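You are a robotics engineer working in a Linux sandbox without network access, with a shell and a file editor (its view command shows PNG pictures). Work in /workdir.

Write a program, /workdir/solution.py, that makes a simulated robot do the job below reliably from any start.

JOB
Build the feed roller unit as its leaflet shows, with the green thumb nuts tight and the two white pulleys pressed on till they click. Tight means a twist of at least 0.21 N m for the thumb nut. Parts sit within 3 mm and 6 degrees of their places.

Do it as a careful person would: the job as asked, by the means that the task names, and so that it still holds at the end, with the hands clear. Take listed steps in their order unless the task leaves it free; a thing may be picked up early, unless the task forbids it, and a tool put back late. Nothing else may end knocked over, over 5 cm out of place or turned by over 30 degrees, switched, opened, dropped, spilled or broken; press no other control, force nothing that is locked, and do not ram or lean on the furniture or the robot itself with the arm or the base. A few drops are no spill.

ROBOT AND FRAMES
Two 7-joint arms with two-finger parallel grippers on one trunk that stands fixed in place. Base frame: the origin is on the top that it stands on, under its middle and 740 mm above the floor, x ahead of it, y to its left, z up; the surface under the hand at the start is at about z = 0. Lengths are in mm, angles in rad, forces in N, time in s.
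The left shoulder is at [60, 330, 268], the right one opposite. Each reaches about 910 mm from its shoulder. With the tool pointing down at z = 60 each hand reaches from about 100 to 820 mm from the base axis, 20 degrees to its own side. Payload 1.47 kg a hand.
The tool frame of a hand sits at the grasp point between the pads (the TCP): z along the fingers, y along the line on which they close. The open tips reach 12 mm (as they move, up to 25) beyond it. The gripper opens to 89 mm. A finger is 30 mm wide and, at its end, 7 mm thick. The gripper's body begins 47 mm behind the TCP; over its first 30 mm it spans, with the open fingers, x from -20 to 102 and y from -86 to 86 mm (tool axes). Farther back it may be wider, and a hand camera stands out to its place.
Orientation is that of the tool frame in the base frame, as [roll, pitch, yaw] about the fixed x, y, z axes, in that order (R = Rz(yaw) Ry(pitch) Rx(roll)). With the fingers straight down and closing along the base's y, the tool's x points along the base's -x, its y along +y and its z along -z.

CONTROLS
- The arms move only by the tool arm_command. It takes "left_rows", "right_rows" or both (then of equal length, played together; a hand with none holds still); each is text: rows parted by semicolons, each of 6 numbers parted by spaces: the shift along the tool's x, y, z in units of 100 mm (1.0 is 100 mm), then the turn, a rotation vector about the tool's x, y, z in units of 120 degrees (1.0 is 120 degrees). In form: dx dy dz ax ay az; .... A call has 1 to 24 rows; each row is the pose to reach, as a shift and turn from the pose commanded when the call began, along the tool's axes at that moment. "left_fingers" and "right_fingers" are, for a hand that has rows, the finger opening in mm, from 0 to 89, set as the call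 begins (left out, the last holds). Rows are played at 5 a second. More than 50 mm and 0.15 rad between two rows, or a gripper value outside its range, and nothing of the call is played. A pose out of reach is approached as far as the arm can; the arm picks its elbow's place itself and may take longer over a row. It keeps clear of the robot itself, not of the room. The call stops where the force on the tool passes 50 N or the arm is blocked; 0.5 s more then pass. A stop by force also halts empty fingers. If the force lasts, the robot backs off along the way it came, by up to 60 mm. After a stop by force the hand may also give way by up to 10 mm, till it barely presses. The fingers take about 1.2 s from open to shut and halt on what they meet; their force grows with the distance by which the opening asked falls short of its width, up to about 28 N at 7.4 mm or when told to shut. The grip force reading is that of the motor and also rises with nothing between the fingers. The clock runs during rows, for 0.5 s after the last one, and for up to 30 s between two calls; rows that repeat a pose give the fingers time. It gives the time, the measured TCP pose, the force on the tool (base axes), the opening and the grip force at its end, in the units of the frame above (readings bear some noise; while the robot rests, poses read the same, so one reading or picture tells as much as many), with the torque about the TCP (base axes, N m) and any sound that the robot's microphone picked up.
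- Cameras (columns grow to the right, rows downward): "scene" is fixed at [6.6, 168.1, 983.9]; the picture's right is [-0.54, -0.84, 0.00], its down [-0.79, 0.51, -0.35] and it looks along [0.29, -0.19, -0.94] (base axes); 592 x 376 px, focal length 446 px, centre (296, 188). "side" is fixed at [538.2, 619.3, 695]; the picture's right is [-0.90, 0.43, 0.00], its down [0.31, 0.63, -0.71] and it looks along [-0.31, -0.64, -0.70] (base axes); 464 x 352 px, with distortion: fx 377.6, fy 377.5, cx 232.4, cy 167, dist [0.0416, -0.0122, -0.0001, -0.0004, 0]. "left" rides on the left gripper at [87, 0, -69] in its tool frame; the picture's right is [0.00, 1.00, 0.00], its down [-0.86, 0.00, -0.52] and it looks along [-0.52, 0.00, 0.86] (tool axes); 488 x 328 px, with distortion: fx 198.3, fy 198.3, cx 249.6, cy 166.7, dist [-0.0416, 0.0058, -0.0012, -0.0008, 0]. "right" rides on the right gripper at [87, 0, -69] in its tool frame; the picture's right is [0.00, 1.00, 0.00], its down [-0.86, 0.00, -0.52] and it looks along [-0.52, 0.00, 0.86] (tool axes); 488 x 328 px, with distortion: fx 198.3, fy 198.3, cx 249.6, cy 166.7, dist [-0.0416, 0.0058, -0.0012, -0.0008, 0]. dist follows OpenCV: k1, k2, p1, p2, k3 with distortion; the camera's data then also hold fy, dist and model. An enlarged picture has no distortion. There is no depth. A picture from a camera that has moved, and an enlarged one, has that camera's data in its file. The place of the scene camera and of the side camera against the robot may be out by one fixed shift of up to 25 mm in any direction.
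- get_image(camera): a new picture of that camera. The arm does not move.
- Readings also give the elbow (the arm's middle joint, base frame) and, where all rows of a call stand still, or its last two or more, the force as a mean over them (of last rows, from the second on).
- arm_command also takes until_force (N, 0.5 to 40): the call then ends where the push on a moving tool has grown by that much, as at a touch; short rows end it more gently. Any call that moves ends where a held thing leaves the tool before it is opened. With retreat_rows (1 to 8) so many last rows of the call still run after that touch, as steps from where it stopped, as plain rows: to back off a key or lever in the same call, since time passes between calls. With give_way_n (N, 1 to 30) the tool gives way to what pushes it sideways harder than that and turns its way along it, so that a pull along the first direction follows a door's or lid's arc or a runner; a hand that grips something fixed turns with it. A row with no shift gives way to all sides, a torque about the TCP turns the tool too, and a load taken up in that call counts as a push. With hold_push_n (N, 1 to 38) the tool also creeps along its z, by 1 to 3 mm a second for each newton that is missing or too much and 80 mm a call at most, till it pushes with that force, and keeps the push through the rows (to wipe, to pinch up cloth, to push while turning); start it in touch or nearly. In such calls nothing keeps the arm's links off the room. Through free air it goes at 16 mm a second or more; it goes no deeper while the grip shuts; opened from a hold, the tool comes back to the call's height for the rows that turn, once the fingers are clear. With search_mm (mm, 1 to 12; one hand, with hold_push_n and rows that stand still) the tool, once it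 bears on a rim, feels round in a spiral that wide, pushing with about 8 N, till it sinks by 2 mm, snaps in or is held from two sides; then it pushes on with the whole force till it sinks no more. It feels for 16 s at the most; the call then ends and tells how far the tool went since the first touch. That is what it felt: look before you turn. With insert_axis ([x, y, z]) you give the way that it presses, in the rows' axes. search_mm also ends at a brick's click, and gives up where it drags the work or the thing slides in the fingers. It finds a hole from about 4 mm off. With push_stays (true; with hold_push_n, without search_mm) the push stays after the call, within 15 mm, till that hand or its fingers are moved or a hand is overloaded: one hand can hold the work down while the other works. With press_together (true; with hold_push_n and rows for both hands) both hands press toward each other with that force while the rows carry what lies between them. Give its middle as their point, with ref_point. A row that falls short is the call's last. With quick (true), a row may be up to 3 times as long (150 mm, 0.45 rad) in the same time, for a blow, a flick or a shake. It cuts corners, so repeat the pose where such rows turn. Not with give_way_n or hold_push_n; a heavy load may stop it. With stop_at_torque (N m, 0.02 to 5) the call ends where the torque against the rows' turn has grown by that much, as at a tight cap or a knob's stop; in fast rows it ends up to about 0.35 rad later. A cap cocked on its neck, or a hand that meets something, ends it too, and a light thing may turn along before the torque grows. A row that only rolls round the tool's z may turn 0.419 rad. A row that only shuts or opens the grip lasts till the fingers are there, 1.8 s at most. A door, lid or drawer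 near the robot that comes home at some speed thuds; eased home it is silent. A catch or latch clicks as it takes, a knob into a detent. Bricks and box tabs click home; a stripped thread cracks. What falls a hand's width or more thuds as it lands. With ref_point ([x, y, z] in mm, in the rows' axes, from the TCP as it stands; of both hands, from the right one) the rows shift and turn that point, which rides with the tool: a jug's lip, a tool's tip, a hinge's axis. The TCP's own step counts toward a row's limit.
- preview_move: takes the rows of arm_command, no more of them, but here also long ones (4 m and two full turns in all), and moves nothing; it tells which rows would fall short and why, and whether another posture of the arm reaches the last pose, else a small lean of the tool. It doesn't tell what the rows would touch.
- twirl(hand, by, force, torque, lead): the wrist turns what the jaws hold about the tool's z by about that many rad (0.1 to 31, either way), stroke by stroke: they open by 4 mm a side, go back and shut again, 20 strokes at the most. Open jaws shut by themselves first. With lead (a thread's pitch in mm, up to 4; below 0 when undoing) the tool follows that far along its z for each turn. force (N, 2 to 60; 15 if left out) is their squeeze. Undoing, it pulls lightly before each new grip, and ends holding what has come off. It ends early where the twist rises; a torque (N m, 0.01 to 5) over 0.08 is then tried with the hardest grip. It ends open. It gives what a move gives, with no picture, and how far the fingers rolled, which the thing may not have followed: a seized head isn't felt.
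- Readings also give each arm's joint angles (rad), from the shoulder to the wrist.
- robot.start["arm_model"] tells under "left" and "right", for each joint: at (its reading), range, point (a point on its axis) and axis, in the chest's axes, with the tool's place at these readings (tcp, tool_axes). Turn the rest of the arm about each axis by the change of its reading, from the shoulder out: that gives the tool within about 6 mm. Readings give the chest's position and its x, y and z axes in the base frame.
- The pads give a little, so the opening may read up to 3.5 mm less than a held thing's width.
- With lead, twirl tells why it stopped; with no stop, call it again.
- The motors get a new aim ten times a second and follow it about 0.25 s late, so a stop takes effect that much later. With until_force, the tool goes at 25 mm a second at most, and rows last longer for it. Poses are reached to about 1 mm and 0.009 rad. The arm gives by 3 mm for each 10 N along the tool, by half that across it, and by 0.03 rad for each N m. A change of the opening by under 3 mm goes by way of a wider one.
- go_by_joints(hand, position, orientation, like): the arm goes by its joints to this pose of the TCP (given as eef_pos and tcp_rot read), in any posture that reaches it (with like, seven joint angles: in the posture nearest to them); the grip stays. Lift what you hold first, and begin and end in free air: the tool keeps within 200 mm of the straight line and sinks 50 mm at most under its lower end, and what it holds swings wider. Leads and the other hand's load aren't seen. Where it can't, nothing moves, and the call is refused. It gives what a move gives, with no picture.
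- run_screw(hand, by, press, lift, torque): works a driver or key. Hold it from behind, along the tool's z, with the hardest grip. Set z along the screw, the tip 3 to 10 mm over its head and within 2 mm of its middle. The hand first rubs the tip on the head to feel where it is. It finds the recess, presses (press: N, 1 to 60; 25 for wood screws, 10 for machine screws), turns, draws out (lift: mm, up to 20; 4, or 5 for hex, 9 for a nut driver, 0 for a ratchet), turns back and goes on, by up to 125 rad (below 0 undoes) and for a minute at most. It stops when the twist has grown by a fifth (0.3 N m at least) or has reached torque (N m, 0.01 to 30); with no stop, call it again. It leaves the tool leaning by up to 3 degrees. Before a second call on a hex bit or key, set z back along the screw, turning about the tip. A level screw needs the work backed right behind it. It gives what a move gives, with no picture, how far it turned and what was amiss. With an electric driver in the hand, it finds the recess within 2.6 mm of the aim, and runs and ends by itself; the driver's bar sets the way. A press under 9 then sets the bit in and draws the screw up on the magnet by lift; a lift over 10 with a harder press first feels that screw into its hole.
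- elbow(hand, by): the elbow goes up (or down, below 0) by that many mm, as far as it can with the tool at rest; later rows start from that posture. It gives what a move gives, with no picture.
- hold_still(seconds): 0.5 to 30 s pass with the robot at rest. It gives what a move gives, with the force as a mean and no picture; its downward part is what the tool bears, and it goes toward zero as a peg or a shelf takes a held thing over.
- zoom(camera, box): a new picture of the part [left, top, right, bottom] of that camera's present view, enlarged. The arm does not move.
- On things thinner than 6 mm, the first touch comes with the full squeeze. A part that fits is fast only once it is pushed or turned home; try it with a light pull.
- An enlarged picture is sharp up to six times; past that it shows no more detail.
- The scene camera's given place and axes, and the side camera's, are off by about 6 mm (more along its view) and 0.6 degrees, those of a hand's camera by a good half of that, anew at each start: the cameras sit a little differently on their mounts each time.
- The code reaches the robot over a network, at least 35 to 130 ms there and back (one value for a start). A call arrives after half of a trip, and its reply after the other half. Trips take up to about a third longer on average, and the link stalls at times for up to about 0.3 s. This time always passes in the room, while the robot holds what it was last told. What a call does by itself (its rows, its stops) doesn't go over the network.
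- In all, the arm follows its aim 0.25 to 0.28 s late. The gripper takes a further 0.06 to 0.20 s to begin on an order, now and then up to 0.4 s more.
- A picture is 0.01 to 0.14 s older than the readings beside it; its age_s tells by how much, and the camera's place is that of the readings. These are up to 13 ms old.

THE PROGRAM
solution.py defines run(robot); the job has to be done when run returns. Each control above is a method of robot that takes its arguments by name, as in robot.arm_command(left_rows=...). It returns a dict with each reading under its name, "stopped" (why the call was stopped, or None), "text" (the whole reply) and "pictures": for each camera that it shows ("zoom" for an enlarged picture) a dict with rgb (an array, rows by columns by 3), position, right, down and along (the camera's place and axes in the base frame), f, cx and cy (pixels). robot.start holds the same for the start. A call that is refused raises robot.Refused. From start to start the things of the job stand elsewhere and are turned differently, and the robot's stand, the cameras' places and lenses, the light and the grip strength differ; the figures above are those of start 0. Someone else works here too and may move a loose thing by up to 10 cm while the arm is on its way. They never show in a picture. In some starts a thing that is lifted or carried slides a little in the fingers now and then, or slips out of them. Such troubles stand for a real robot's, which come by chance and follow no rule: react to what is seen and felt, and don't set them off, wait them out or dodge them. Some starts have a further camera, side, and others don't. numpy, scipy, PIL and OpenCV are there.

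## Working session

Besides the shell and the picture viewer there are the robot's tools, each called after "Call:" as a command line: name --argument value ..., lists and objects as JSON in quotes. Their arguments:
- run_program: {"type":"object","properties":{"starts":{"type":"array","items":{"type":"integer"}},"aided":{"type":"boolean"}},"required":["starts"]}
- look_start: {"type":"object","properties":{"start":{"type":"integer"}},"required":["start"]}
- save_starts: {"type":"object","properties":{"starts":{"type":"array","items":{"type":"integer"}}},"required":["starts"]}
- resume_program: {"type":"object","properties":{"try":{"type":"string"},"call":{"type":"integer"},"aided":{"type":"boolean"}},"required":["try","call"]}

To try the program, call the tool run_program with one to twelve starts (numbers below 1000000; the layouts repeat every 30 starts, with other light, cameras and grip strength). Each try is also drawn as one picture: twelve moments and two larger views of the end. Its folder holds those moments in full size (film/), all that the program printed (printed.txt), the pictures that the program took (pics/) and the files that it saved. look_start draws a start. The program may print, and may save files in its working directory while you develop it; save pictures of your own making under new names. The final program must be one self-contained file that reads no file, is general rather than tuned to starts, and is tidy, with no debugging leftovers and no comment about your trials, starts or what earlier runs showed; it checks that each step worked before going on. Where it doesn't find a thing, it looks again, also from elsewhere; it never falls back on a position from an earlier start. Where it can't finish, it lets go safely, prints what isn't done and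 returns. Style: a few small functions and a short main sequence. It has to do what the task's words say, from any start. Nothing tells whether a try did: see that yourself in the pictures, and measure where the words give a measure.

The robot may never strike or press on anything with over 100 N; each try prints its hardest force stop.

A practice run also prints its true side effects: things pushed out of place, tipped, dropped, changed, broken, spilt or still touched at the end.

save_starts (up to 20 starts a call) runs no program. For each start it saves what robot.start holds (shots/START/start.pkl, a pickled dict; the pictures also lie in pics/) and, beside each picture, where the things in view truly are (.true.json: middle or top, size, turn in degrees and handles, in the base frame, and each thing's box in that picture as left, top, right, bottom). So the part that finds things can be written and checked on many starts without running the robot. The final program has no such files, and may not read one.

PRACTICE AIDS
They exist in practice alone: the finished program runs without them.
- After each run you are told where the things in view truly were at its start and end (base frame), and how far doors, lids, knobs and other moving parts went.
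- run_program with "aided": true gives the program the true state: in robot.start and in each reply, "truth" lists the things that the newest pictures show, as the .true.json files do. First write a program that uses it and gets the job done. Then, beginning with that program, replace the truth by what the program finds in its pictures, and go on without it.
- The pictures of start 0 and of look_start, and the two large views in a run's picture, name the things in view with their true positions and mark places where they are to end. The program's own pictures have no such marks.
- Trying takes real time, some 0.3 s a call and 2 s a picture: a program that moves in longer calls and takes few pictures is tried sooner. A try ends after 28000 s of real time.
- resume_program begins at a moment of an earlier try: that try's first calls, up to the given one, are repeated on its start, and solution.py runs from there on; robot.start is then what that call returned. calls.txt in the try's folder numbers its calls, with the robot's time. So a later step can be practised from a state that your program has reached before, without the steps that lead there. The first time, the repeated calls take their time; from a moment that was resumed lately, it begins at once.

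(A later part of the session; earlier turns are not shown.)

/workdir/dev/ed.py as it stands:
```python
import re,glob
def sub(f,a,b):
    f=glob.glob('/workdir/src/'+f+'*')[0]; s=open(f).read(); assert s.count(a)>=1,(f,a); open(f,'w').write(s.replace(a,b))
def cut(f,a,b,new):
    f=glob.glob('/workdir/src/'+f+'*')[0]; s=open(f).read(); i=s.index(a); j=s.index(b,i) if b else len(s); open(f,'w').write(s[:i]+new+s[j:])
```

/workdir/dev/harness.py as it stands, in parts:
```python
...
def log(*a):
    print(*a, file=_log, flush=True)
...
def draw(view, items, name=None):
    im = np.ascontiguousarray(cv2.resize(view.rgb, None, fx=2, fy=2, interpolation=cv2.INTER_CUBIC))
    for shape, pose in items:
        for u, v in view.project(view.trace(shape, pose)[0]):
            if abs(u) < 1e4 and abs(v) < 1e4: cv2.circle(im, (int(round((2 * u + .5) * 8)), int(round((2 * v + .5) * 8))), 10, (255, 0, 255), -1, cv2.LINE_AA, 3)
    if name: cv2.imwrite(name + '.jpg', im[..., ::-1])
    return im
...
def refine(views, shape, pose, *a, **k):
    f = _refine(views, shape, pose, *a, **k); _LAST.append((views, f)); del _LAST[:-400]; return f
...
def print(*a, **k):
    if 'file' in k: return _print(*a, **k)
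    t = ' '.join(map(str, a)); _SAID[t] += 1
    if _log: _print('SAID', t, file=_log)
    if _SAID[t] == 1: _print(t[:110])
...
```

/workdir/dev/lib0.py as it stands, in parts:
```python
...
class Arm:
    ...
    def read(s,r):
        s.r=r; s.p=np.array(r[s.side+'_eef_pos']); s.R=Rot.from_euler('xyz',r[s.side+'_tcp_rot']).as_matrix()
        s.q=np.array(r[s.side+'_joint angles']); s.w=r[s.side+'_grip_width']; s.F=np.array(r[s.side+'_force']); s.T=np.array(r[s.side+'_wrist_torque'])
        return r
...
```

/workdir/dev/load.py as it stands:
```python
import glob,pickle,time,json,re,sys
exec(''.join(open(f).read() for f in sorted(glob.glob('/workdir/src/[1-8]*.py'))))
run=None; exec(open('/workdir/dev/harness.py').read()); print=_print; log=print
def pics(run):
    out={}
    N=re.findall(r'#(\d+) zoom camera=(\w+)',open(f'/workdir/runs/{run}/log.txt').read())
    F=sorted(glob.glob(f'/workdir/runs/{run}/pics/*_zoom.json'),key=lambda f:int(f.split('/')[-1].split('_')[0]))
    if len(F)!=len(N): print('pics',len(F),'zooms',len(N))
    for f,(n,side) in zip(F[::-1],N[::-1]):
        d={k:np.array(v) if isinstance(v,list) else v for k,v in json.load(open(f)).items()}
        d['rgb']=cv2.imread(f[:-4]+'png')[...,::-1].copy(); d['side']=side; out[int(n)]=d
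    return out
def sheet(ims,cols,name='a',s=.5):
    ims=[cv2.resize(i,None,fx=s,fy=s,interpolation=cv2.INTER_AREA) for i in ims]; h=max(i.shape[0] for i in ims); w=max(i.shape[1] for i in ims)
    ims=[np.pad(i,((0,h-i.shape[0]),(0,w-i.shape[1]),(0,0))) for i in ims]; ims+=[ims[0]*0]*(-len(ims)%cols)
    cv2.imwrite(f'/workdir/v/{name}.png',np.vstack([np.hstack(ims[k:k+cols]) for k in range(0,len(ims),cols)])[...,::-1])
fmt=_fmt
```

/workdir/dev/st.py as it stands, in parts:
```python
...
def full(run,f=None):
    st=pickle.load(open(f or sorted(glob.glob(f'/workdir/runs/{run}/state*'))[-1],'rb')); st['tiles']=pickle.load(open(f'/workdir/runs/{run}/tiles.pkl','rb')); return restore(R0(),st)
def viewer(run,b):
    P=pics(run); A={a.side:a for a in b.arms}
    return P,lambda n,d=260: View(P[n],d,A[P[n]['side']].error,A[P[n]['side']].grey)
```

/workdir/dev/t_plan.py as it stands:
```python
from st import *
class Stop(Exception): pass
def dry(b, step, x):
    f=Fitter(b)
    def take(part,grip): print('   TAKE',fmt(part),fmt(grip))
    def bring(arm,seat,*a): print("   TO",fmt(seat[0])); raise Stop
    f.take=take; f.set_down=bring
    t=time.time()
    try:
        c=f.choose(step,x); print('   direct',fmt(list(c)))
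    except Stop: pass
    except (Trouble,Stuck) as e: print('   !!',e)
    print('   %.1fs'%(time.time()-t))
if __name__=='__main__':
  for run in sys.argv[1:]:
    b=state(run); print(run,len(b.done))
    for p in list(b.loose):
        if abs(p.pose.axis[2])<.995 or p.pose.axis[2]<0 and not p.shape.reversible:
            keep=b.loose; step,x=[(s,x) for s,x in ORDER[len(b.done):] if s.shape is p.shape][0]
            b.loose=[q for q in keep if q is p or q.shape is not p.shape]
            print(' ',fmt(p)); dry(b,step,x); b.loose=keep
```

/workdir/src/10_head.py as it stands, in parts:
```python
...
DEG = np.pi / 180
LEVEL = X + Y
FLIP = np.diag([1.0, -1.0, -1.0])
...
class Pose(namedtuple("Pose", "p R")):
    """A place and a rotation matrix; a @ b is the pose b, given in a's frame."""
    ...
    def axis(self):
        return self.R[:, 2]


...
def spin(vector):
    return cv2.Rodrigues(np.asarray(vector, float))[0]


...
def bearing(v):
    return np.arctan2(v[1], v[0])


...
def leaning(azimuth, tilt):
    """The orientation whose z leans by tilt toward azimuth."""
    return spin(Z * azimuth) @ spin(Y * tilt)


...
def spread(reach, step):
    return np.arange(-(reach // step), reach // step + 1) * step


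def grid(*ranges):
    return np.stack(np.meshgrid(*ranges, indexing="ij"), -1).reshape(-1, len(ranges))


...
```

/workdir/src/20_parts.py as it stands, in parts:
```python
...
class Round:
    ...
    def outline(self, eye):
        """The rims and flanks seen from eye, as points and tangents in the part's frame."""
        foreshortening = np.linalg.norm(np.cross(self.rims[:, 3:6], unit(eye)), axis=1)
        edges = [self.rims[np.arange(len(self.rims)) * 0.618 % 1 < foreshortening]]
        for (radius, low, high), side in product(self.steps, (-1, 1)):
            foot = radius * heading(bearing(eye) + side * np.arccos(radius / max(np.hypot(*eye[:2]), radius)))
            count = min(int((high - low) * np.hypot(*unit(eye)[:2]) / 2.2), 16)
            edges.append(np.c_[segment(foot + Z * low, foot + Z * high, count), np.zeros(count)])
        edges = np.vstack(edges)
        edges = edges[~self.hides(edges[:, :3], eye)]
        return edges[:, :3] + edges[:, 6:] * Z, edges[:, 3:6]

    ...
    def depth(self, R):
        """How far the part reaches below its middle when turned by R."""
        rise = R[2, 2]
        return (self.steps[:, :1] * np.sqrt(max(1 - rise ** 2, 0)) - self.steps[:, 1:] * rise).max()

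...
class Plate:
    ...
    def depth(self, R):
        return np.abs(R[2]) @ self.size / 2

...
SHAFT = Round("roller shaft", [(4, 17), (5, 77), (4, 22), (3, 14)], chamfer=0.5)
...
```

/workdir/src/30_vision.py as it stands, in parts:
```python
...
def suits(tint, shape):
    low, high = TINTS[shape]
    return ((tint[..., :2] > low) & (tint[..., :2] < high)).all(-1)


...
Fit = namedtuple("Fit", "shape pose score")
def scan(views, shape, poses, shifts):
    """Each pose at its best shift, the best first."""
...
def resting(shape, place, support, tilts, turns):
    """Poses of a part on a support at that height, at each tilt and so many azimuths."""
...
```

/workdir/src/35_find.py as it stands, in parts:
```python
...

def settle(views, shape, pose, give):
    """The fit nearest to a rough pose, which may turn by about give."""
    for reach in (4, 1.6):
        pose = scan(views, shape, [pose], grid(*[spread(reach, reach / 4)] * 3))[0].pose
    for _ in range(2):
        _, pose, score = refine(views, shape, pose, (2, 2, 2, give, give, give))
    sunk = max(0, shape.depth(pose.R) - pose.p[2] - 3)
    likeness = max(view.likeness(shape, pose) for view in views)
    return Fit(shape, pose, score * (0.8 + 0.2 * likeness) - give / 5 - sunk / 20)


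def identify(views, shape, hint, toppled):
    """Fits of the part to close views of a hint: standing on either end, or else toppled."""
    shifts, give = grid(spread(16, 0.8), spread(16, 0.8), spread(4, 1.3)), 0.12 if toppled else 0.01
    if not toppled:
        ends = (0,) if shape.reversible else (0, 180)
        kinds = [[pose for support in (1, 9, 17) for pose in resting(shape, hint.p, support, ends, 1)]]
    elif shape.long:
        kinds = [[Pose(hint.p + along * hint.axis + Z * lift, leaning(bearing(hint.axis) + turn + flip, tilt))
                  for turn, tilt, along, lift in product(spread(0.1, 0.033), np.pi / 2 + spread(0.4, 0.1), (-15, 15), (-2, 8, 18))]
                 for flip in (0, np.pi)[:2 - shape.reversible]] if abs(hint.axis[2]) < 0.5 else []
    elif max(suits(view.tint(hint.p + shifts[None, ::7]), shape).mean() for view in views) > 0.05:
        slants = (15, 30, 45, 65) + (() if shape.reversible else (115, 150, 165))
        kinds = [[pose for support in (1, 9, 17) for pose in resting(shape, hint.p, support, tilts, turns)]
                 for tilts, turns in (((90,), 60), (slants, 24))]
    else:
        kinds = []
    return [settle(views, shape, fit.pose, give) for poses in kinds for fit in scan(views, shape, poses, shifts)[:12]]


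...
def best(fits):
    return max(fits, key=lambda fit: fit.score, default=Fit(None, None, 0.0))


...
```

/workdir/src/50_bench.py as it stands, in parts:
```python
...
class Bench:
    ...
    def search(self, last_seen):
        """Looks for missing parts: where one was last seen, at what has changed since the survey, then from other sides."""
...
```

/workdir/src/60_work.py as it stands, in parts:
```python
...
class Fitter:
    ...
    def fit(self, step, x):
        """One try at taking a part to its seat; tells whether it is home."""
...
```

```bash
cd /workdir/dev; cat t_x.py; echo ------; cat t_y.py; for s in 16 18 19 20 26 17; do echo == $s; grep -E "^(SAID|== examine (shaft|pillar)|>> (restage|clasp shaft))" ../runs/023_start$s/log.txt | sed 's/ ax\[[^]]*\]//g; s/  */ /g; s/\[ /[/g; s/ \]/]/g' | awk '/DROP/{f=1} f' | cut -c1-150 | head -12; done
```

```text
from st import *
run='023_start18'; b=full(run); P,V=viewer(run,b); ims=[]
true=Pose(np.array([329.5,-217.5,65.]),np.eye(3))
for n in sorted(P):
    if n>360 and P[n]['position'][2]>450:
        v=V(n,500)
        if not v.shows(true.p): continue
        s0=scan([v],SHAFT,[true],grid(spread(4,1.),spread(4,1.),[0.]))[0].score
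        v.forget(b.tiles,Block(b.base.p*Y,(700,0),0)); s1=scan([v],SHAFT,[true],grid(spread(4,1.),spread(4,1.),[0.]))[0].score
        u,w=v.project(true.p).astype(int); print(n,v.eye.round(),round(s0,2),round(s1,2),salience(v)[w,u].round(2))
        im=v.rgb.copy(); ims.append(im.copy()); im[np.linalg.norm(v.field,axis=2)>.6]=(255,0,0); cv2.circle(im,(u,w),40,(0,255,0)); ims.append(im)
sheet(ims[:4],2,'a',1.0)
------
from t_plan import *
b=state('023_start17'); f=Fitter(b); part=[p for p in b.loose if p.shape is SHAFT][0]; shape=SHAFT; blocks=b.blocks(part)
hand=gripper(shape.width + SPARE)
tips = grid([-15, -5, 5, 15], np.outer([-1, 1], (shape.width + SPARE) / 2 + np.array([0, 7])).ravel(), [tip_reach(shape.width)])
for pitch in (-60,60,75):
  held, places, costs = holds(shape, pitch); print(pitch,len(places))
  for roll in shape.rolls:
    R = part.pose.R @ spin(Z * roll) @ held.T
    if R[2, 2] > -0.4 or abs(R[2, 1]) > 0.12: continue
    c = costs + crowding(part.pose.p + (tips - places[:, None]) @ R.T, blocks); place=places[c.argmin()]
    tool = Pose(part.pose.p - R @ place, R)
    print('  ',round(roll/DEG),R[2].round(2),np.isfinite(c).sum(),c.min().round(2),place,tool.carry(hand)[:,2].min().round(1),crowding(placed(hand,[tool]),blocks),[round(a.strain(tool),1) for a in b.arms], [(np.round(k.centre[:2]),round(k.top),k.gap(tool.carry(hand)).min().round(1)) for k in blocks if k.gap(tool.carry(hand)).min()<2])
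== 16
SAID DROP roller shaft over [263.2 426.3 273.8]
SAID the roller shaft slipped out of the fingers
SAID the roller shaft is not on the unit
== examine shaft [382.6 268.6 73.5] t0/159 s0.67 -> None cpu3 #711
== examine shaft [206.2 446.1 12.] t90/-168 s0.32 -> shaft [201.2 444.5 15.4] t79/10 s0.68 cpu64 #724
>> clasp shaft [393.3 543.9 72.7] t0/148 s0.63 grip 1.3 left pitch 0 tool [393.3 543.9 104.9] tilt 0 yaw 144 held [0. 0. 32.2]
>> restage shaft [201.2 444.5 15.4] t79/10 s0.68
>> clasp shaft [201.2 444.5 15.4] t79/10 s0.68 grip 4.3 left pitch 75 tool [194. 452.3 34.6] tilt 24 yaw -176 held [-7.6 0. 20.6]
SAID DROP roller shaft way [196.6 581.6 229.5]
SAID the roller shaft slipped out of the fingers
== examine shaft [201.2 444.5 15.4] t79/10 s0.68 -> None cpu58 #775
== examine shaft [172.6 582.7 12.] t90/-168 s0.30 -> shaft [168.5 585.3 9.1] t84/10 s0.59 cpu58 #787
== 18
SAID DROP roller shaft way [331.3 -216.7 273.9]
SAID the roller shaft slipped out of the fingers
SAID the roller shaft is not on the unit
== examine shaft [395.9 -158. 76.5] t0/-162 s0.71 -> None cpu4 #360
== examine shaft [533.4 -62.9 12.] t90/37 s0.28 -> None cpu56 #406
== examine shaft [215.3 -57. 12.] t90/-102 s0.30 -> None cpu58 #418
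== examine shaft [217.5 -264.4 12.] t90/-90 s0.31 -> None cpu60 #436
== examine shaft [216.7 -292.2 12.] t90/-90 s0.40 -> None cpu64 #461
== examine shaft [216.8 -274.5 12.] t90/-89 s0.38 -> None cpu62 #477
== examine shaft [489.9 -466.6 12.] t90/91 s0.32 -> None cpu59 #496
== examine shaft [175.6 -522. 12.] t90/88 s0.40 -> None cpu58 #507
== examine shaft [175.1 -505.3 12.] t90/89 s0.37 -> None cpu58 #515
== 19
SAID DROP roller shaft over [261.6 -172.1 273.4]
SAID the roller shaft slipped out of the fingers
SAID the roller shaft is not on the unit
== examine shaft [395.1 -343.6 74.7] t0/175 s0.58 -> None cpu4 #356
== examine shaft [156.6 -219.3 12.] t90/90 s0.35 -> None cpu60 #373
== examine shaft [684.7 -476.2 12.] t90/88 s0.35 -> None cpu60 #409
== examine shaft [478.9 -311.4 12.] t90/-90 s0.48 -> None cpu56 #441
== examine shaft [478.3 -288.4 12.] t90/90 s0.39 -> None cpu55 #451
== examine shaft [532.9 -430. 12.] t90/156 s0.32 -> None cpu62 #466
== examine shaft [157.1 -220.4 12.] t90/90 s0.39 -> None cpu62 #480
== examine shaft [226.6 -213.9 12.] t90/91 s0.35 -> None cpu63 #493
== examine shaft [480.4 -237.6 12.] t90/-91 s0.33 -> None cpu54 #506
== 20
SAID DROP roller shaft way [321.3 -155.4 272.7]
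SAID the roller shaft slipped out of the fingers
SAID the roller shaft is not on the unit
== examine shaft [382. -237.4 75.2] t0/-137 s0.65 -> None cpu3 #346
== examine shaft [313. -91.2 12.] t90/-85 s0.29 -> None cpu56 #386
== examine shaft [317.5 -110.8 12.] t90/94 s0.27 -> None cpu59 #400
== examine shaft [697.4 -326.8 12.] t90/91 s0.25 -> None cpu58 #466
== examine shaft [697.3 -343. 12.] t90/93 s0.25 -> None cpu64 #539
== examine shaft [324.4 -132.2 12.] t90/95 s0.19 -> None cpu63 #553
== examine shaft [398. -262.9 12.] t90/-90 s0.32 -> None cpu52 #563
== examine shaft [684.9 -358. 12.] t90/-89 s0.32 -> None cpu54 #628
== examine shaft [316.6 -369.5 12.] t90/178 s0.30 -> None cpu54 #639
== 26
SAID DROP roller shaft over [212. -22.5 274.2]
SAID the roller shaft slipped out of the fingers
>> clasp shaft [332.2 100.6 74.2] t0/-143 s0.66 grip 0.7 right pitch 0 tool [332.1 100.6 106.4] tilt 0 yaw 36 held [0. 0. 32.2]
SAID DROP roller shaft rise [330.1 102.6 223.1]
SAID the roller shaft slipped out of the fingers
SAID the roller shaft is not on the unit
== examine shaft [332.2 100.6 74.2] t0/-143 s0.66 -> shaft [331.6 103.3 74.7] t0/-175 s0.67 cpu1 #353
>> clasp shaft [331.6 103.3 74.7] t0/-175 s0.67 grip 0.7 right pitch 0 tool [331.6 103.3 106.8] tilt 0 yaw -0 held [0. 0. 32.2]
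SAID done 4 calls 379 clock 695.7 real 859 cpu 209
== 17
SAID DROP roller shaft over [261.9 425.8 272.8]
SAID the roller shaft slipped out of the fingers
>> clasp shaft [362.6 279.6 74.6] t0/-173 s0.64 grip 1.7 left pitch 0 tool [362.6 279.6 106.8] tilt 0 yaw 12 held [0. 0. 32.2]
SAID DROP roller shaft way [311.6 335.4 284.7]
SAID the roller shaft slipped out of the fingers
SAID the roller shaft is not on the unit
== examine shaft [362.6 279.6 74.6] t0/-173 s0.64 -> None cpu3 #881
== examine shaft [327.4 262.5 12.] t90/-81 s0.40 -> shaft [327.5 263.1 12.6] t90/-81 s0.53 cpu56 #891
>> restage shaft [327.5 263.1 12.6] t90/-81 s0.53
>> clasp shaft [327.5 263.1 12.6] t90/-81 s0.53 grip 3.2 left pitch 90 tool [329.8 248.2 36.7] tilt 0 yaw 99 held [15. 0. 24.2]
== examine shaft [280. 648.4 13.] t90/140 s1.00 -> shaft [280.7 649. 12.2] t90/140 s0.55 cpu53 #915
>> restage shaft [280.7 649. 12.2] t90/140 s0.55
```

```bash
cd /workdir; PYTHONPATH=dev python3 - <<'EOF'
from ed import *
cut('35','def identify(views','    elif max(suits(view.tint','''def identify(views, shape, hint, toppled):
    """Fits of the part to close views of a hint: standing on either end, or else toppled."""
    shifts, give = grid(spread(16, 0.8), spread(16, 0.8), spread(4, 1.3)), 0.12 if toppled else 0.01
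    if not toppled:
        ends = (0,) if shape.reversible else (0, 180)
        kinds = [[pose for support in (1, 9, 17) for pose in resting(shape, hint.p, support, ends, 1)]]
    elif shape.long:
        shifts = grid(spread(40, 1.0), spread(12, 0.6), np.arange(-2, 18, 1.3)) @ spin(Z * bearing(hint.axis)).T
        kinds = [[Pose(hint.p * LEVEL + Z * shape.depth(R), R) for turn, tilt in product(spread(0.12, 0.025), tilts)
                  for R in [leaning(bearing(hint.axis) + turn + flip, tilt * DEG)]]
                 for flip in (0, np.pi)[:2 - shape.reversible]
                 for tilts in ((90,), (68, 74, 80, 85, 95, 100, 106, 112)) if abs(hint.axis[2]) < 0.5]
''')
sub('35','for fit in scan(views, shape, poses, shifts)[:12]]','for fit in scan(views, shape, poses, shifts)[:12 // (1 + 2 * shape.long)]]')
EOF
cat > dev/t_rod.py <<'EOF'
from st import *
CASES={'023_start19':([373,480],[441,451,466,493,506]),'023_start20':([386,400,553],[563,639]),'023_start16':([724,787],[]),'023_start17':([891,915],[]),'023_start18':([],[406,418,436,461,477,496,507])}
def cases(run):
    b=full(run); P,V=viewer(run,b); L=open(f'/workdir/runs/{run}/log.txt').read()
    for truth,ns in zip((True,False),CASES[run]):
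        for n in ns:
            m=re.search(r'== examine shaft \[([^]]*)\] t(\d+)/(-?\d+) .* #%d\n'%n,L)
            hint=Pose(np.array(m.group(1).split(),float),leaning(float(m.group(3))*DEG,float(m.group(2))*DEG))
            yield truth,n,hint,[V(k) for k in [k for k in sorted(P) if k<=n][-4:]]
if __name__=='__main__':
  ims=[]
  for run in CASES:
    for truth,n,hint,views in cases(run):
        if len(sys.argv)>1 and not truth: continue
        t=time.time(); f=best(identify(views,SHAFT,hint,True))
        print(run,n,truth,hint.p,fmt(f),'%.0fs'%(time.time()-t),flush=True)
        if truth: ims+=[draw(v,[(SHAFT,f.pose)]) for v in views[:2]]
  sheet(ims,4,'a',.4)
EOF
cd dev; python3 t_rod.py
```

```text
023_start19 373 True [ 156.6 -219.3   12. ] shaft [ 153.1 -219.4    3.7] t89/-90 s0.48 21s
023_start19 480 True [ 157.1 -220.4   12. ] shaft [ 153.  -219.4    3.5] t89/-90 s0.47 22s
023_start19 441 False [ 478.9 -311.4   12. ] shaft [ 477.6 -335.1   15.9] t90/-90 s0.28 21s
023_start19 451 False [ 478.3 -288.4   12. ] shaft [ 476.7 -286.9   14.2] t87/-89 s0.30 19s
023_start19 466 False [ 532.9 -430.    12. ] shaft [ 533.5 -432.2   10.6] t91/157 s0.17 20s
023_start19 493 False [ 226.6 -213.9   12. ] shaft [ 216.2 -212.    18.5] t99/-90 s0.28 21s
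023_start19 506 False [ 480.4 -237.6   12. ] shaft [ 476.3 -257.9   16.3] t90/-88 s0.24 19s
023_start20 386 True [313.  -91.2  12. ] shaft [315.6 -88.9   4. ] t90/95 s0.62 20s
023_start20 400 True [ 317.5 -110.8   12. ] shaft [315.4 -85.8   3.9] t90/-86 s0.40 21s
023_start20 553 True [ 324.4 -132.2   12. ] shaft [316.3 -94.    5.2] t89/-85 s0.35 22s
023_start20 563 False [ 398.  -262.9   12. ] shaft [ 398.3 -268.9    4.6] t92/89 s0.23 18s
023_start20 639 False [ 316.6 -369.5   12. ] shaft [ 335.3 -362.6    6.8] t92/-2 s0.22 17s
023_start16 724 True [206.2 446.1  12. ] shaft [201.2 444.5  15.3] t79/10 s0.68 18s
023_start16 787 True [172.6 582.7  12. ] shaft [168.5 585.3   9.1] t84/10 s0.59 22s
023_start17 891 True [327.4 262.5  12. ] shaft [327.6 263.1  12.9] t90/-81 s0.55 25s
023_start17 915 True [280.  648.4  13. ] shaft [280.7 649.   12.2] t90/140 s0.55 20s
023_start18 406 False [533.4 -62.9  12. ] shaft [531.  -59.8  19.9] t74/-144 s0.20 21s
023_start18 418 False [215.3 -57.   12. ] shaft [202.6 -58.3  11.9] t95/-100 s0.28 21s
023_start18 436 False [ 217.5 -264.4   12. ] shaft [ 216.7 -277.4   16.7] t94/-90 s0.31 19s
023_start18 461 False [ 216.7 -292.2   12. ] shaft [ 217.2 -293.5   22.2] t99/89 s0.31 18s
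023_start18 477 False [ 216.8 -274.5   12. ] shaft [ 217.2 -277.8   13.5] t91/91 s0.35 19s
023_start18 496 False [ 489.9 -466.6   12. ] shaft [ 489.5 -448.6    4.5] t91/-89 s0.37 18s
023_start18 507 False [ 175.6 -522.    12. ] shaft [ 174.7 -495.5    2.6] t89/-89 s0.33 17s
```

View /workdir/v/a.png

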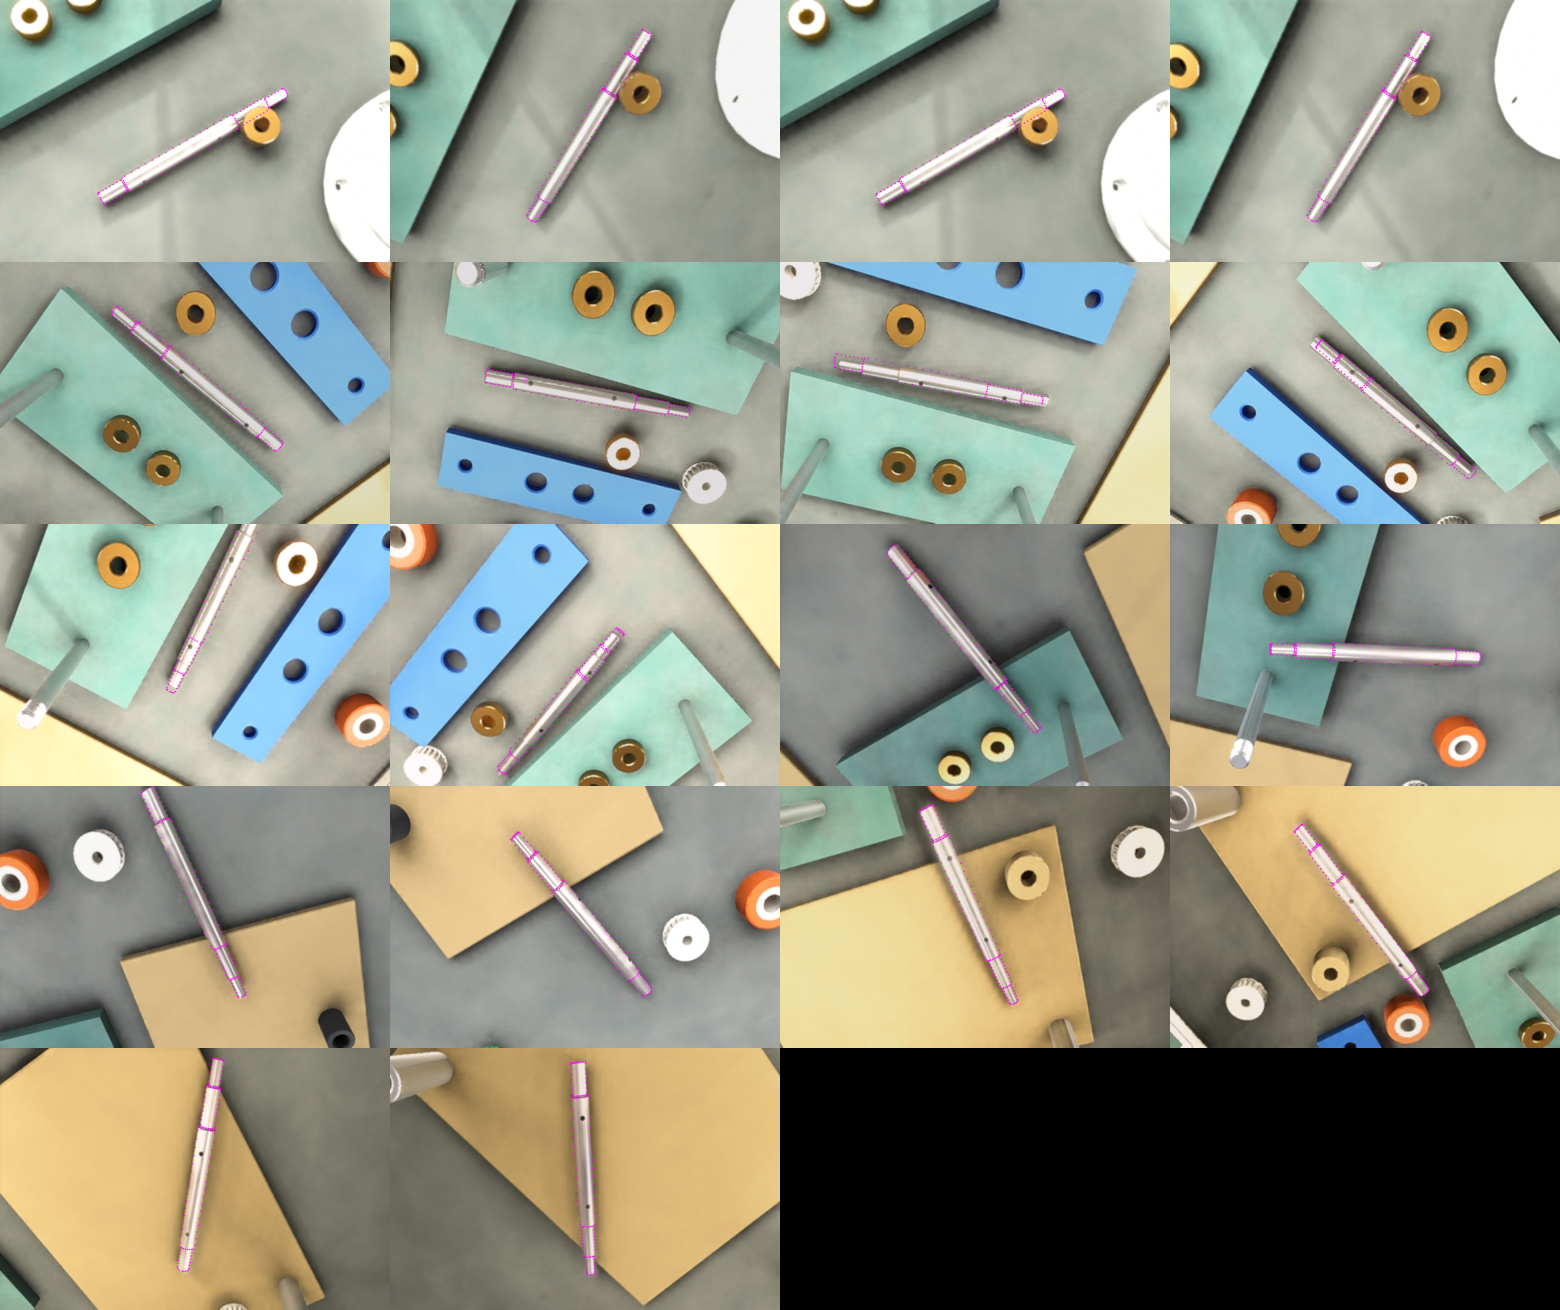

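```bash
cd /workdir/dev; cat > t_b.py <<'EOF'
from t_rod import *
true=Pose(np.array([315.6,-88.9,4.]),leaning(95*DEG,90*DEG))
for truth,n,hint,views in cases('023_start20'):
    if not truth: continue
    f=settle(views,SHAFT,true,.12); print(n,'true',fmt(f),'scan',scan(views,SHAFT,[f.pose],np.zeros((1,3)))[0].score, [round(refine([v],SHAFT,f.pose,np.zeros(6),reaches=(.6,)).score,2) for v in views])
    shifts = grid(spread(40, 1.0), spread(12, 0.6), np.arange(-2, 18, 1.3)) @ spin(Z * bearing(hint.axis)).T
    for flip in (0,np.pi):
        poses=[Pose(hint.p * LEVEL + Z * SHAFT.depth(R), R) for turn in spread(0.12, 0.025) for R in [leaning(bearing(hint.axis) + turn + flip, 90 * DEG)]]
        print('   ',fmt(scan(views,SHAFT,poses,shifts)[:4]))
EOF
python3 t_b.py
```

```text
386 true shaft [315.6 -88.9   3.9] t90/95 s0.62 scan 0.257151 [np.float64(0.56), np.float64(0.62), np.float64(0.7), np.float64(0.68)]
    [shaft [313.4 -89.2   3. ] t90/-84 s0.27 | shaft [315.8 -88.9   4.3] t90/-86 s0.22 | shaft [312.2 -89.3   5.6] t90/-82 s0.20 | shaft [305.8 -84.8  13.4] t90/-91 s0.20]
    [shaft [312.2 -89.3   5.6] t90/96 s0.24 | shaft [315.8 -88.9   4.3] t90/95 s0.24 | shaft [ 315.4 -112.1    5.6] t90/94 s0.23 | shaft [313.4 -89.2   5.6] t90/98 s0.23]
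400 true shaft [315.6 -88.8   3.9] t90/95 s0.64 scan 0.27213174 [np.float64(0.69), np.float64(0.67), np.float64(0.64), np.float64(0.67)]
    [shaft [ 315.4 -106.9    5.6] t90/94 s0.24 | shaft [312.2 -87.1   9.5] t90/97 s0.21 | shaft [312.2 -87.1   9.5] t90/95 s0.21 | shaft [306.3 -88.5  14.7] t90/90 s0.21]
    [shaft [315.7 -84.9   4.3] t90/-86 s0.23 | shaft [312.8 -87.1   6.9] t90/-83 s0.23 | shaft [313.4 -86.    6.9] t90/-85 s0.23 | shaft [306.2 -86.5  13.4] t90/-92 s0.21]
553 true shaft [310.6 -90.8   6.4] t89/95 s0.29 scan 0.23067088 [np.float64(0.28), np.float64(0.31), np.float64(0.27), np.float64(0.38)]
    [shaft [ 315.6 -107.9    8.2] t90/94 s0.22 | shaft [ 314.2 -105.     6.9] t90/96 s0.20 | shaft [ 314.5 -109.     6.9] t90/92 s0.19 | shaft [ 312.2 -103.2    3. ] t90/95 s0.19]
    [shaft [315.5 -98.9   8.2] t90/-84 s0.21 | shaft [314.3 -99.    6.9] t90/-82 s0.21 | shaft [ 312.6 -100.1    3. ] t90/-86 s0.20 | shaft [311.3 -99.2   8.2] t90/-85 s0.20]
```

```bash
cd /workdir; PYTHONPATH=dev python3 - <<'EOF'
from ed import *
cut('35','def settle(','def identify(','''def polish(views, shape, pose, give):
    """The fit at a nearly right pose, which may turn by about give; it scores by outline, colour and likelihood."""
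    for _ in range(2):
        _, pose, score = refine(views, shape, pose, (2, 2, 2, give, give, give))
    sunk = max(0, shape.depth(pose.R) - pose.p[2] - 3)
    likeness = max(view.likeness(shape, pose) for view in views)
    return Fit(shape, pose, score * (0.8 + 0.2 * likeness) - give / 5 - sunk / 20)


def settle(views, shape, pose, give):
    """The fit nearest to a rough pose."""
    for reach in (4, 1.6):
        pose = scan(views, shape, [pose], grid(*[spread(reach, reach / 4)] * 3))[0].pose
    return polish(views, shape, pose, give)


def identify_rod(views, shape, hint):
    """Fits of a long part that lies or leans along a hint: first its line, then its place and sense on that line."""
    shifts = grid(spread(40, 1.0), spread(12, 0.6), np.arange(-2, 18, 1.3)) @ spin(Z * bearing(hint.axis)).T
    lines = []
    for tilts in ((90,), (68, 74, 80, 85, 95, 100, 106, 112)):
        poses = [Pose(hint.p * LEVEL + Z * shape.depth(R), R) for turn, tilt in product(spread(0.12, 0.025), tilts)
                 for R in [leaning(bearing(hint.axis) + turn, tilt * DEG)]]
        lines += [polish(views, shape, fit.pose, 0.12) for fit in scan(views, shape, poses, shifts)[:11]]
    return [polish(views, shape, line.pose @ Pose(Z * along, end), 0.12)
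            for line in sorted(lines, key=lambda line: -line.score)[:3]
            for along, end in product(spread(27, 3), [np.eye(3), FLIP][:2 - shape.reversible])]


''')
cut('35','    elif shape.long:\n','    elif max(suits(view.tint','''    elif shape.long:
        return identify_rod(views, shape, hint) if abs(hint.axis[2]) < 0.5 else []
''')
sub('35','[:12 // (1 + 2 * shape.long)]]','[:12]]')
EOF
cd dev; python3 t_rod.py & (cd ..; mkdir -p /tmp/alt; sed 's#/ 2.2), 16)#/ 2.2), 40)#' src/20_parts.py > /tmp/alt/20.py; cd dev; sed "s#exec(''.join(open(f).read()#exec(''.join(open('/tmp/alt/20.py' if '20_' in f else f).read()#" load.py > /tmp/alt/load.py; cp st.py t_rod.py /tmp/alt; cd /tmp/alt; python3 t_rod.py > out.txt); wait; cat /tmp/alt/out.txt | cut -c1-24,45-
```

```text
023_start19 373 True [ 156.6 -219.3   12. ] shaft [ 153.1 -219.4    3.7] t89/-90 s0.48 15s
023_start19 480 True [ 157.1 -220.4   12. ] shaft [ 153.  -219.4    3.5] t89/-90 s0.47 22s
023_start19 441 False [ 478.9 -311.4   12. ] shaft [ 477.8 -313.2   15.1] t91/90 s0.34 18s
023_start19 451 False [ 478.3 -288.4   12. ] shaft [ 478.2 -299.     2. ] t90/90 s0.30 22s
023_start19 466 False [ 532.9 -430.    12. ] shaft [ 533.4 -429.3    4.1] t92/153 s0.17 22s
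023_start19 493 False [ 226.6 -213.9   12. ] shaft [ 216.1 -209.3   16.1] t92/-91 s0.27 23s
023_start19 506 False [ 480.4 -237.6   12. ] shaft [ 480.9 -229.     6.2] t91/-92 s0.27 24s
023_start20 386 True [313.  -91.2  12. ] shaft [315.6 -88.9   4. ] t90/95 s0.62 19s
023_start20 400 True [ 317.5 -110.8   12. ] shaft [313.1 -89.1   8.8] t86/96 s0.39 24s
023_start20 553 True [ 324.4 -132.2   12. ] shaft [314.2 -90.6   7.2] t90/95 s0.37 24s
023_start20 563 False [ 398.  -262.9   12. ] shaft [ 398.  -268.9    6.1] t93/88 s0.23 20s
023_start20 639 False [ 316.6 -369.5   12. ] shaft [ 335.2 -363.9   11.9] t86/-2 s0.23 20s
023_start16 724 True [206.2 446.1  12. ] shaft [201.2 444.5  15.3] t79/10 s0.68 27s
023_start16 787 True [172.6 582.7  12. ] shaft [168.5 585.3   9.1] t84/10 s0.59 25s
023_start17 891 True [327.4 262.5  12. ] shaft [327.6 263.2  13. ] t90/-81 s0.56 23s
023_start17 915 True [280.  648.4  13. ] shaft [280.7 649.   12.2] t90/140 s0.55 22s
023_start18 406 False [533.4 -62.9  12. ] shaft [528.2 -61.9  19.3] t75/-145 s0.19 21s
023_start18 418 False [215.3 -57.   12. ] shaft [201.1 -75.3   9.4] t85/80 s0.30 21s
023_start18 436 False [ 217.5 -264.4   12. ] shaft [ 217.2 -265.1   15.6] t87/-89 s0.35 19s
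023_start18 461 False [ 216.7 -292.2   12. ] shaft [ 217.9 -291.8   16.4] t90/90 s0.35 23s
023_start18 477 False [ 216.8 -274.5   12. ] shaft [ 216.9 -277.8   15.9] t93/90 s0.36 24s
023_start18 496 False [ 489.9 -466.6   12. ] shaft [ 495.7 -448.    21.9] t92/91 s0.33 22s
023_start18 507 False [ 175.6 -522.    12. ] shaft [ 175.  -487.6    7. ] t94/90 s0.33 18s
023_start19 373 True [ 1shaft [ 153.1 -219.4    3.6] t89/-90 s0.44 17s
023_start19 480 True [ 1shaft [ 151.8 -219.3    7.2] t92/-89 s0.45 21s
023_start19 441 False [  shaft [ 476.9 -312.7   14.2] t90/-90 s0.31 18s
023_start19 451 False [  shaft [ 486.5 -291.2   25.2] t90/90 s0.32 22s
023_start19 466 False [  shaft [ 526.  -425.    40.1] t114/156 s0.20 24s
023_start19 493 False [  shaft [ 216.2 -216.    16.5] t89/90 s0.30 23s
023_start19 506 False [  shaft [ 480.3 -233.     4.8] t91/-91 s0.29 24s
023_start20 386 True [31ft [313.8 -88.9   6.8] t90/95 s0.46 22s
023_start20 400 True [ 3shaft [313.8 -89.    6.3] t91/95 s0.42 24s
023_start20 553 True [ 3shaft [314.  -90.5   7.2] t89/95 s0.41 24s
023_start20 563 False [  shaft [ 397.5 -282.9    6.1] t92/88 s0.26 20s
023_start20 639 False [  shaft [ 335.2 -362.6    7.7] t90/178 s0.28 22s
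023_start16 724 True [20ft [201.2 444.6  15.4] t79/10 s0.70 25s
023_start16 787 True [17ft [168.5 585.3   9. ] t84/10 s0.61 27s
023_start17 891 True [32ft [327.6 263.1  13. ] t90/-81 s0.56 25s
023_start17 915 True [28ft [280.6 649.   12.2] t90/140 s0.53 24s
023_start18 406 False [5aft [519.8 -70.7  35.2] t66/-143 s0.21 22s
023_start18 418 False [2aft [203.4 -56.9   2.6] t90/-100 s0.36 22s
023_start18 436 False [  shaft [ 217.  -258.9   13.9] t91/91 s0.34 21s
023_start18 461 False [  shaft [ 216.8 -284.7   16.4] t90/90 s0.38 24s
023_start18 477 False [  shaft [ 216.8 -278.    15.4] t92/90 s0.38 24s
023_start18 496 False [  shaft [ 487.4 -447.1   18.1] t90/-88 s0.38 21s
023_start18 507 False [  shaft [ 174.4 -499.     4.1] t90/-90 s0.37 20s
```

```bash
cd /workdir; PYTHONPATH=dev python3 - <<'EOF'
from ed import *
cut('35','def identify_rod(','def identify(','''def identify_rod(views, shape, hint):
    """Fits of a long part that lies or leans along a hint. Its gleams look like edges, so it is nudged about."""
    shifts = grid(spread(40, 1.0), spread(12, 0.6), np.arange(-2, 18, 1.3)) @ spin(Z * bearing(hint.axis)).T
    fits = []
    for tilts in ((90,), (68, 74, 80, 85, 95, 100, 106, 112)):
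        poses = [Pose(hint.p * LEVEL + Z * shape.depth(R), R) for turn, tilt in product(spread(0.12, 0.025), tilts)
                 for R in [leaning(bearing(hint.axis) + turn, tilt * DEG)]]
        fits += [polish(views, shape, fit.pose, 0.12) for fit in scan(views, shape, poses, shifts)[:11]]
    slides = [Pose(Z * along, end) for along, end in product(spread(27, 3), [np.eye(3), FLIP][:2 - shape.reversible])]
    nudges = [Pose(shift, spin(Y * turn)) for shift, turn in product(grid((-3, 0, 3), spread(3, 1.5), [0]), (-0.05, 0, 0.05))]
    for changes in (slides, nudges) * 2:
        start = best(fits).pose
        fits += [polish(views, shape, start @ change, 0.12) for change in changes]
    return fits


''')
EOF
cd dev; python3 t_rod.py | cut -c1-24,42-
```

```text
Still running in the background as job /tmp/bash_jobs.1000/eed09a8a0a51 (pid 8179).
```

```bash
cat /tmp/bash_jobs.1000/eed09a8a0a51/stdout
```

```text
023_start19 373 True [ 1 ] shaft [ 153.1 -219.4    3.7] t89/-90 s0.48 33s
023_start19 480 True [ 1 ] shaft [ 153.  -219.4    3.7] t89/-90 s0.48 33s
023_start19 441 False [ . ] shaft [ 477.8 -313.3   15.1] t91/90 s0.35 29s
023_start19 451 False [ . ] shaft [ 478.5 -291.9   12.2] t93/89 s0.33 26s
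023_start19 466 False [ . ] shaft [ 535.6 -430.4   11.1] t91/150 s0.19 29s
023_start19 493 False [ . ] shaft [ 216.2 -209.2   17. ] t93/-91 s0.28 25s
023_start19 506 False [ . ] shaft [ 479.4 -242.    28.8] t107/-93 s0.28 24s
023_start20 386 True [31shaft [315.6 -88.9   4. ] t90/95 s0.62 27s
023_start20 400 True [ 3 ] shaft [315.6 -88.8   3.9] t90/95 s0.65 26s
023_start20 553 True [ 3 ] shaft [312.6 -94.7  21.3] t98/93 s0.35 29s
023_start20 563 False [ . ] shaft [ 397.7 -264.6    8.6] t92/-90 s0.21 26s
023_start20 639 False [ . ] shaft [ 310.8 -364.     9.3] t88/179 s0.23 30s
023_start16 724 True [20shaft [201.2 444.5  15.4] t79/10 s0.68 27s
023_start16 787 True [17shaft [168.5 585.3   9.1] t84/10 s0.60 28s
023_start17 891 True [32shaft [327.6 263.2  13. ] t90/-81 s0.56 26s
023_start17 915 True [28shaft [280.7 649.   12.2] t90/140 s0.55 26s
023_start18 406 False [5 shaft [538.3 -72.3  40.6] t112/37 s0.21 29s
023_start18 418 False [2 shaft [203.2 -62.8   6.3] t90/-100 s0.35 29s
023_start18 436 False [ . ] shaft [ 216.9 -270.9   13.1] t91/91 s0.34 27s
023_start18 461 False [ . ] shaft [ 217.  -296.6   15.6] t90/89 s0.35 30s
023_start18 477 False [ . ] shaft [ 216.9 -283.2   15.5] t94/90 s0.37 26s
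023_start18 496 False [ . ] shaft [ 496.5 -449.5   24.4] t96/92 s0.32 29s
023_start18 507 False [ . ] shaft [ 174.8 -498.     6.7] t85/89 s0.33 27s
```

```bash
cd /workdir/runs; for d in 020_start0 020_start21 020_start8 021_start13 021_start14 021_start8; do echo "== $d"; awk '/^>> clasp/{c=$0} /^  #.*left the tool/{print "CL", substr(c,10,45); print "  ", $1,$2, substr($0,index($0,"->"),40); f=1} f&&/^== examine/&&!/-> None/{print "   found", substr($0,index($0,"->"),60); f=0} f&&/^HEIGHT/{print "   seated"; f=0}' $d/log.txt | sed 's/  */ /g'; done
```

```text
== 020_start0
CL pillar [ 381.3 -244.4 52.2] t0/-165 s0.84 g
 #526 go_by_joints -> t977 p [263.3, -57.0, 278.2] F [0.1, 
 found -> pillar [ 311.9 -137.6 52.2] t0/-151 s0.87 cpu1 #556
CL nut [385.6 1.1 9.9] t13/-164 s0.72 grip 3
 #591 arm_command -> t1104 p [383.0, 3.1, 62.6] F [0.9, 0.
 found -> nut [386.1 2.7 12. ] t45/-166 s0.68 cpu23 #606
== 020_start21
CL pillar [ 371.8 -283.4 52.4] t0/107 s0.93 gr
 #649 go_by_joints -> t1292 p [262.8, 74.2, 279.5] F [0.3, 
 found -> pillar [351.7 -40.4 53.8] t0/-153 s0.92 cpu1 #704
== 020_start8
CL bush [ 321. -263.9 11. ] t89/-89 s0.67 gri
 #852 arm_command -> t1840 p [320.1, -273.9, 57.3] F [0.6,
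 found -> bush [ 317.4 -289.3 9.1] t180/172 s0.86 cpu1 #862
CL bush [380.2 49.9 9.1] t180/-156 s0.84 grip
 #976 arm_command -> t2067 p [380.9, 51.5, 55.0] F [0.3, -
 found -> bush [392.8 21.6 9.2] t180/-133 s0.89 cpu1 #986
== 021_start13
CL bush [336.8 839.7 9. ] t0/104 s0.80 grip 3.
 #223 go_by_joints -> t485 p [301.6, 571.4, 262.5] F [0.2, 
 found -> bush [264.1 621.1 10.5] t90/-119 s0.69 cpu38 #286
CL nut [121.7 631.5 7.8] t0/-83 s0.74 grip 1.7
 #629 arm_command -> t1215 p [123.1, 631.6, 221.8] F [0.2,
CL nut [156.5 379.3 15.5] t0/-100 s0.66 grip 3.
 #934 go_by_joints -> t1758 p [399.8, 372.8, 431.8] F [0.6,
 found -> nut [404. 365.1 7.6] t0/169 s0.76 cpu1 #956
== 021_start14
CL nut [ 188. -144.2 8.4] t0/-65 s0.71 grip 
 #587 go_by_joints -> t1228 p [189.8, -146.8, 220.4] F [-0.
 found -> nut [108.5 81.5 8. ] t0/94 s0.62 cpu37 #641
== 021_start8
CL bush [ 95.1 231.7 9.6] t0/155 s0.85 grip 3.
 #663 arm_command -> t1560 p [97.4, 225.4, 220.0] F [-0.5,
 found -> bush [200.1 270. 18.2] t88/154 s0.61 cpu31 #724
CL bush [386.7 88.9 8.5] t180/-72 s0.87 grip 
 #913 arm_command -> t2201 p [388.1, 74.8, 208.2] F [0.3, 
 found -> bush [371.2 87.6 9.2] t180/179 s0.84 cpu1 #918
```

```bash
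cd /workdir/dev; python3 t_x.py
```

```text
362 [ 396. -106.  491.] 0.26 0.15 0.5
364 [ 396. -344.  491.] 0.23 0.18 0.56
370 [ 383. -326.  492.] 0.23 0.22 0.54
372 [136. -16. 492.] 0.17 0.11 1.01
410 [400.  -7. 492.] 0.27 0.16 0.79
420 [ 399. -236.  489.] 0.24 0.2 0.38
443 [ 384. -220.  492.] 0.29 0.26 0.53
445 [140.  92. 493.] 0.35 0.19 1.2
```

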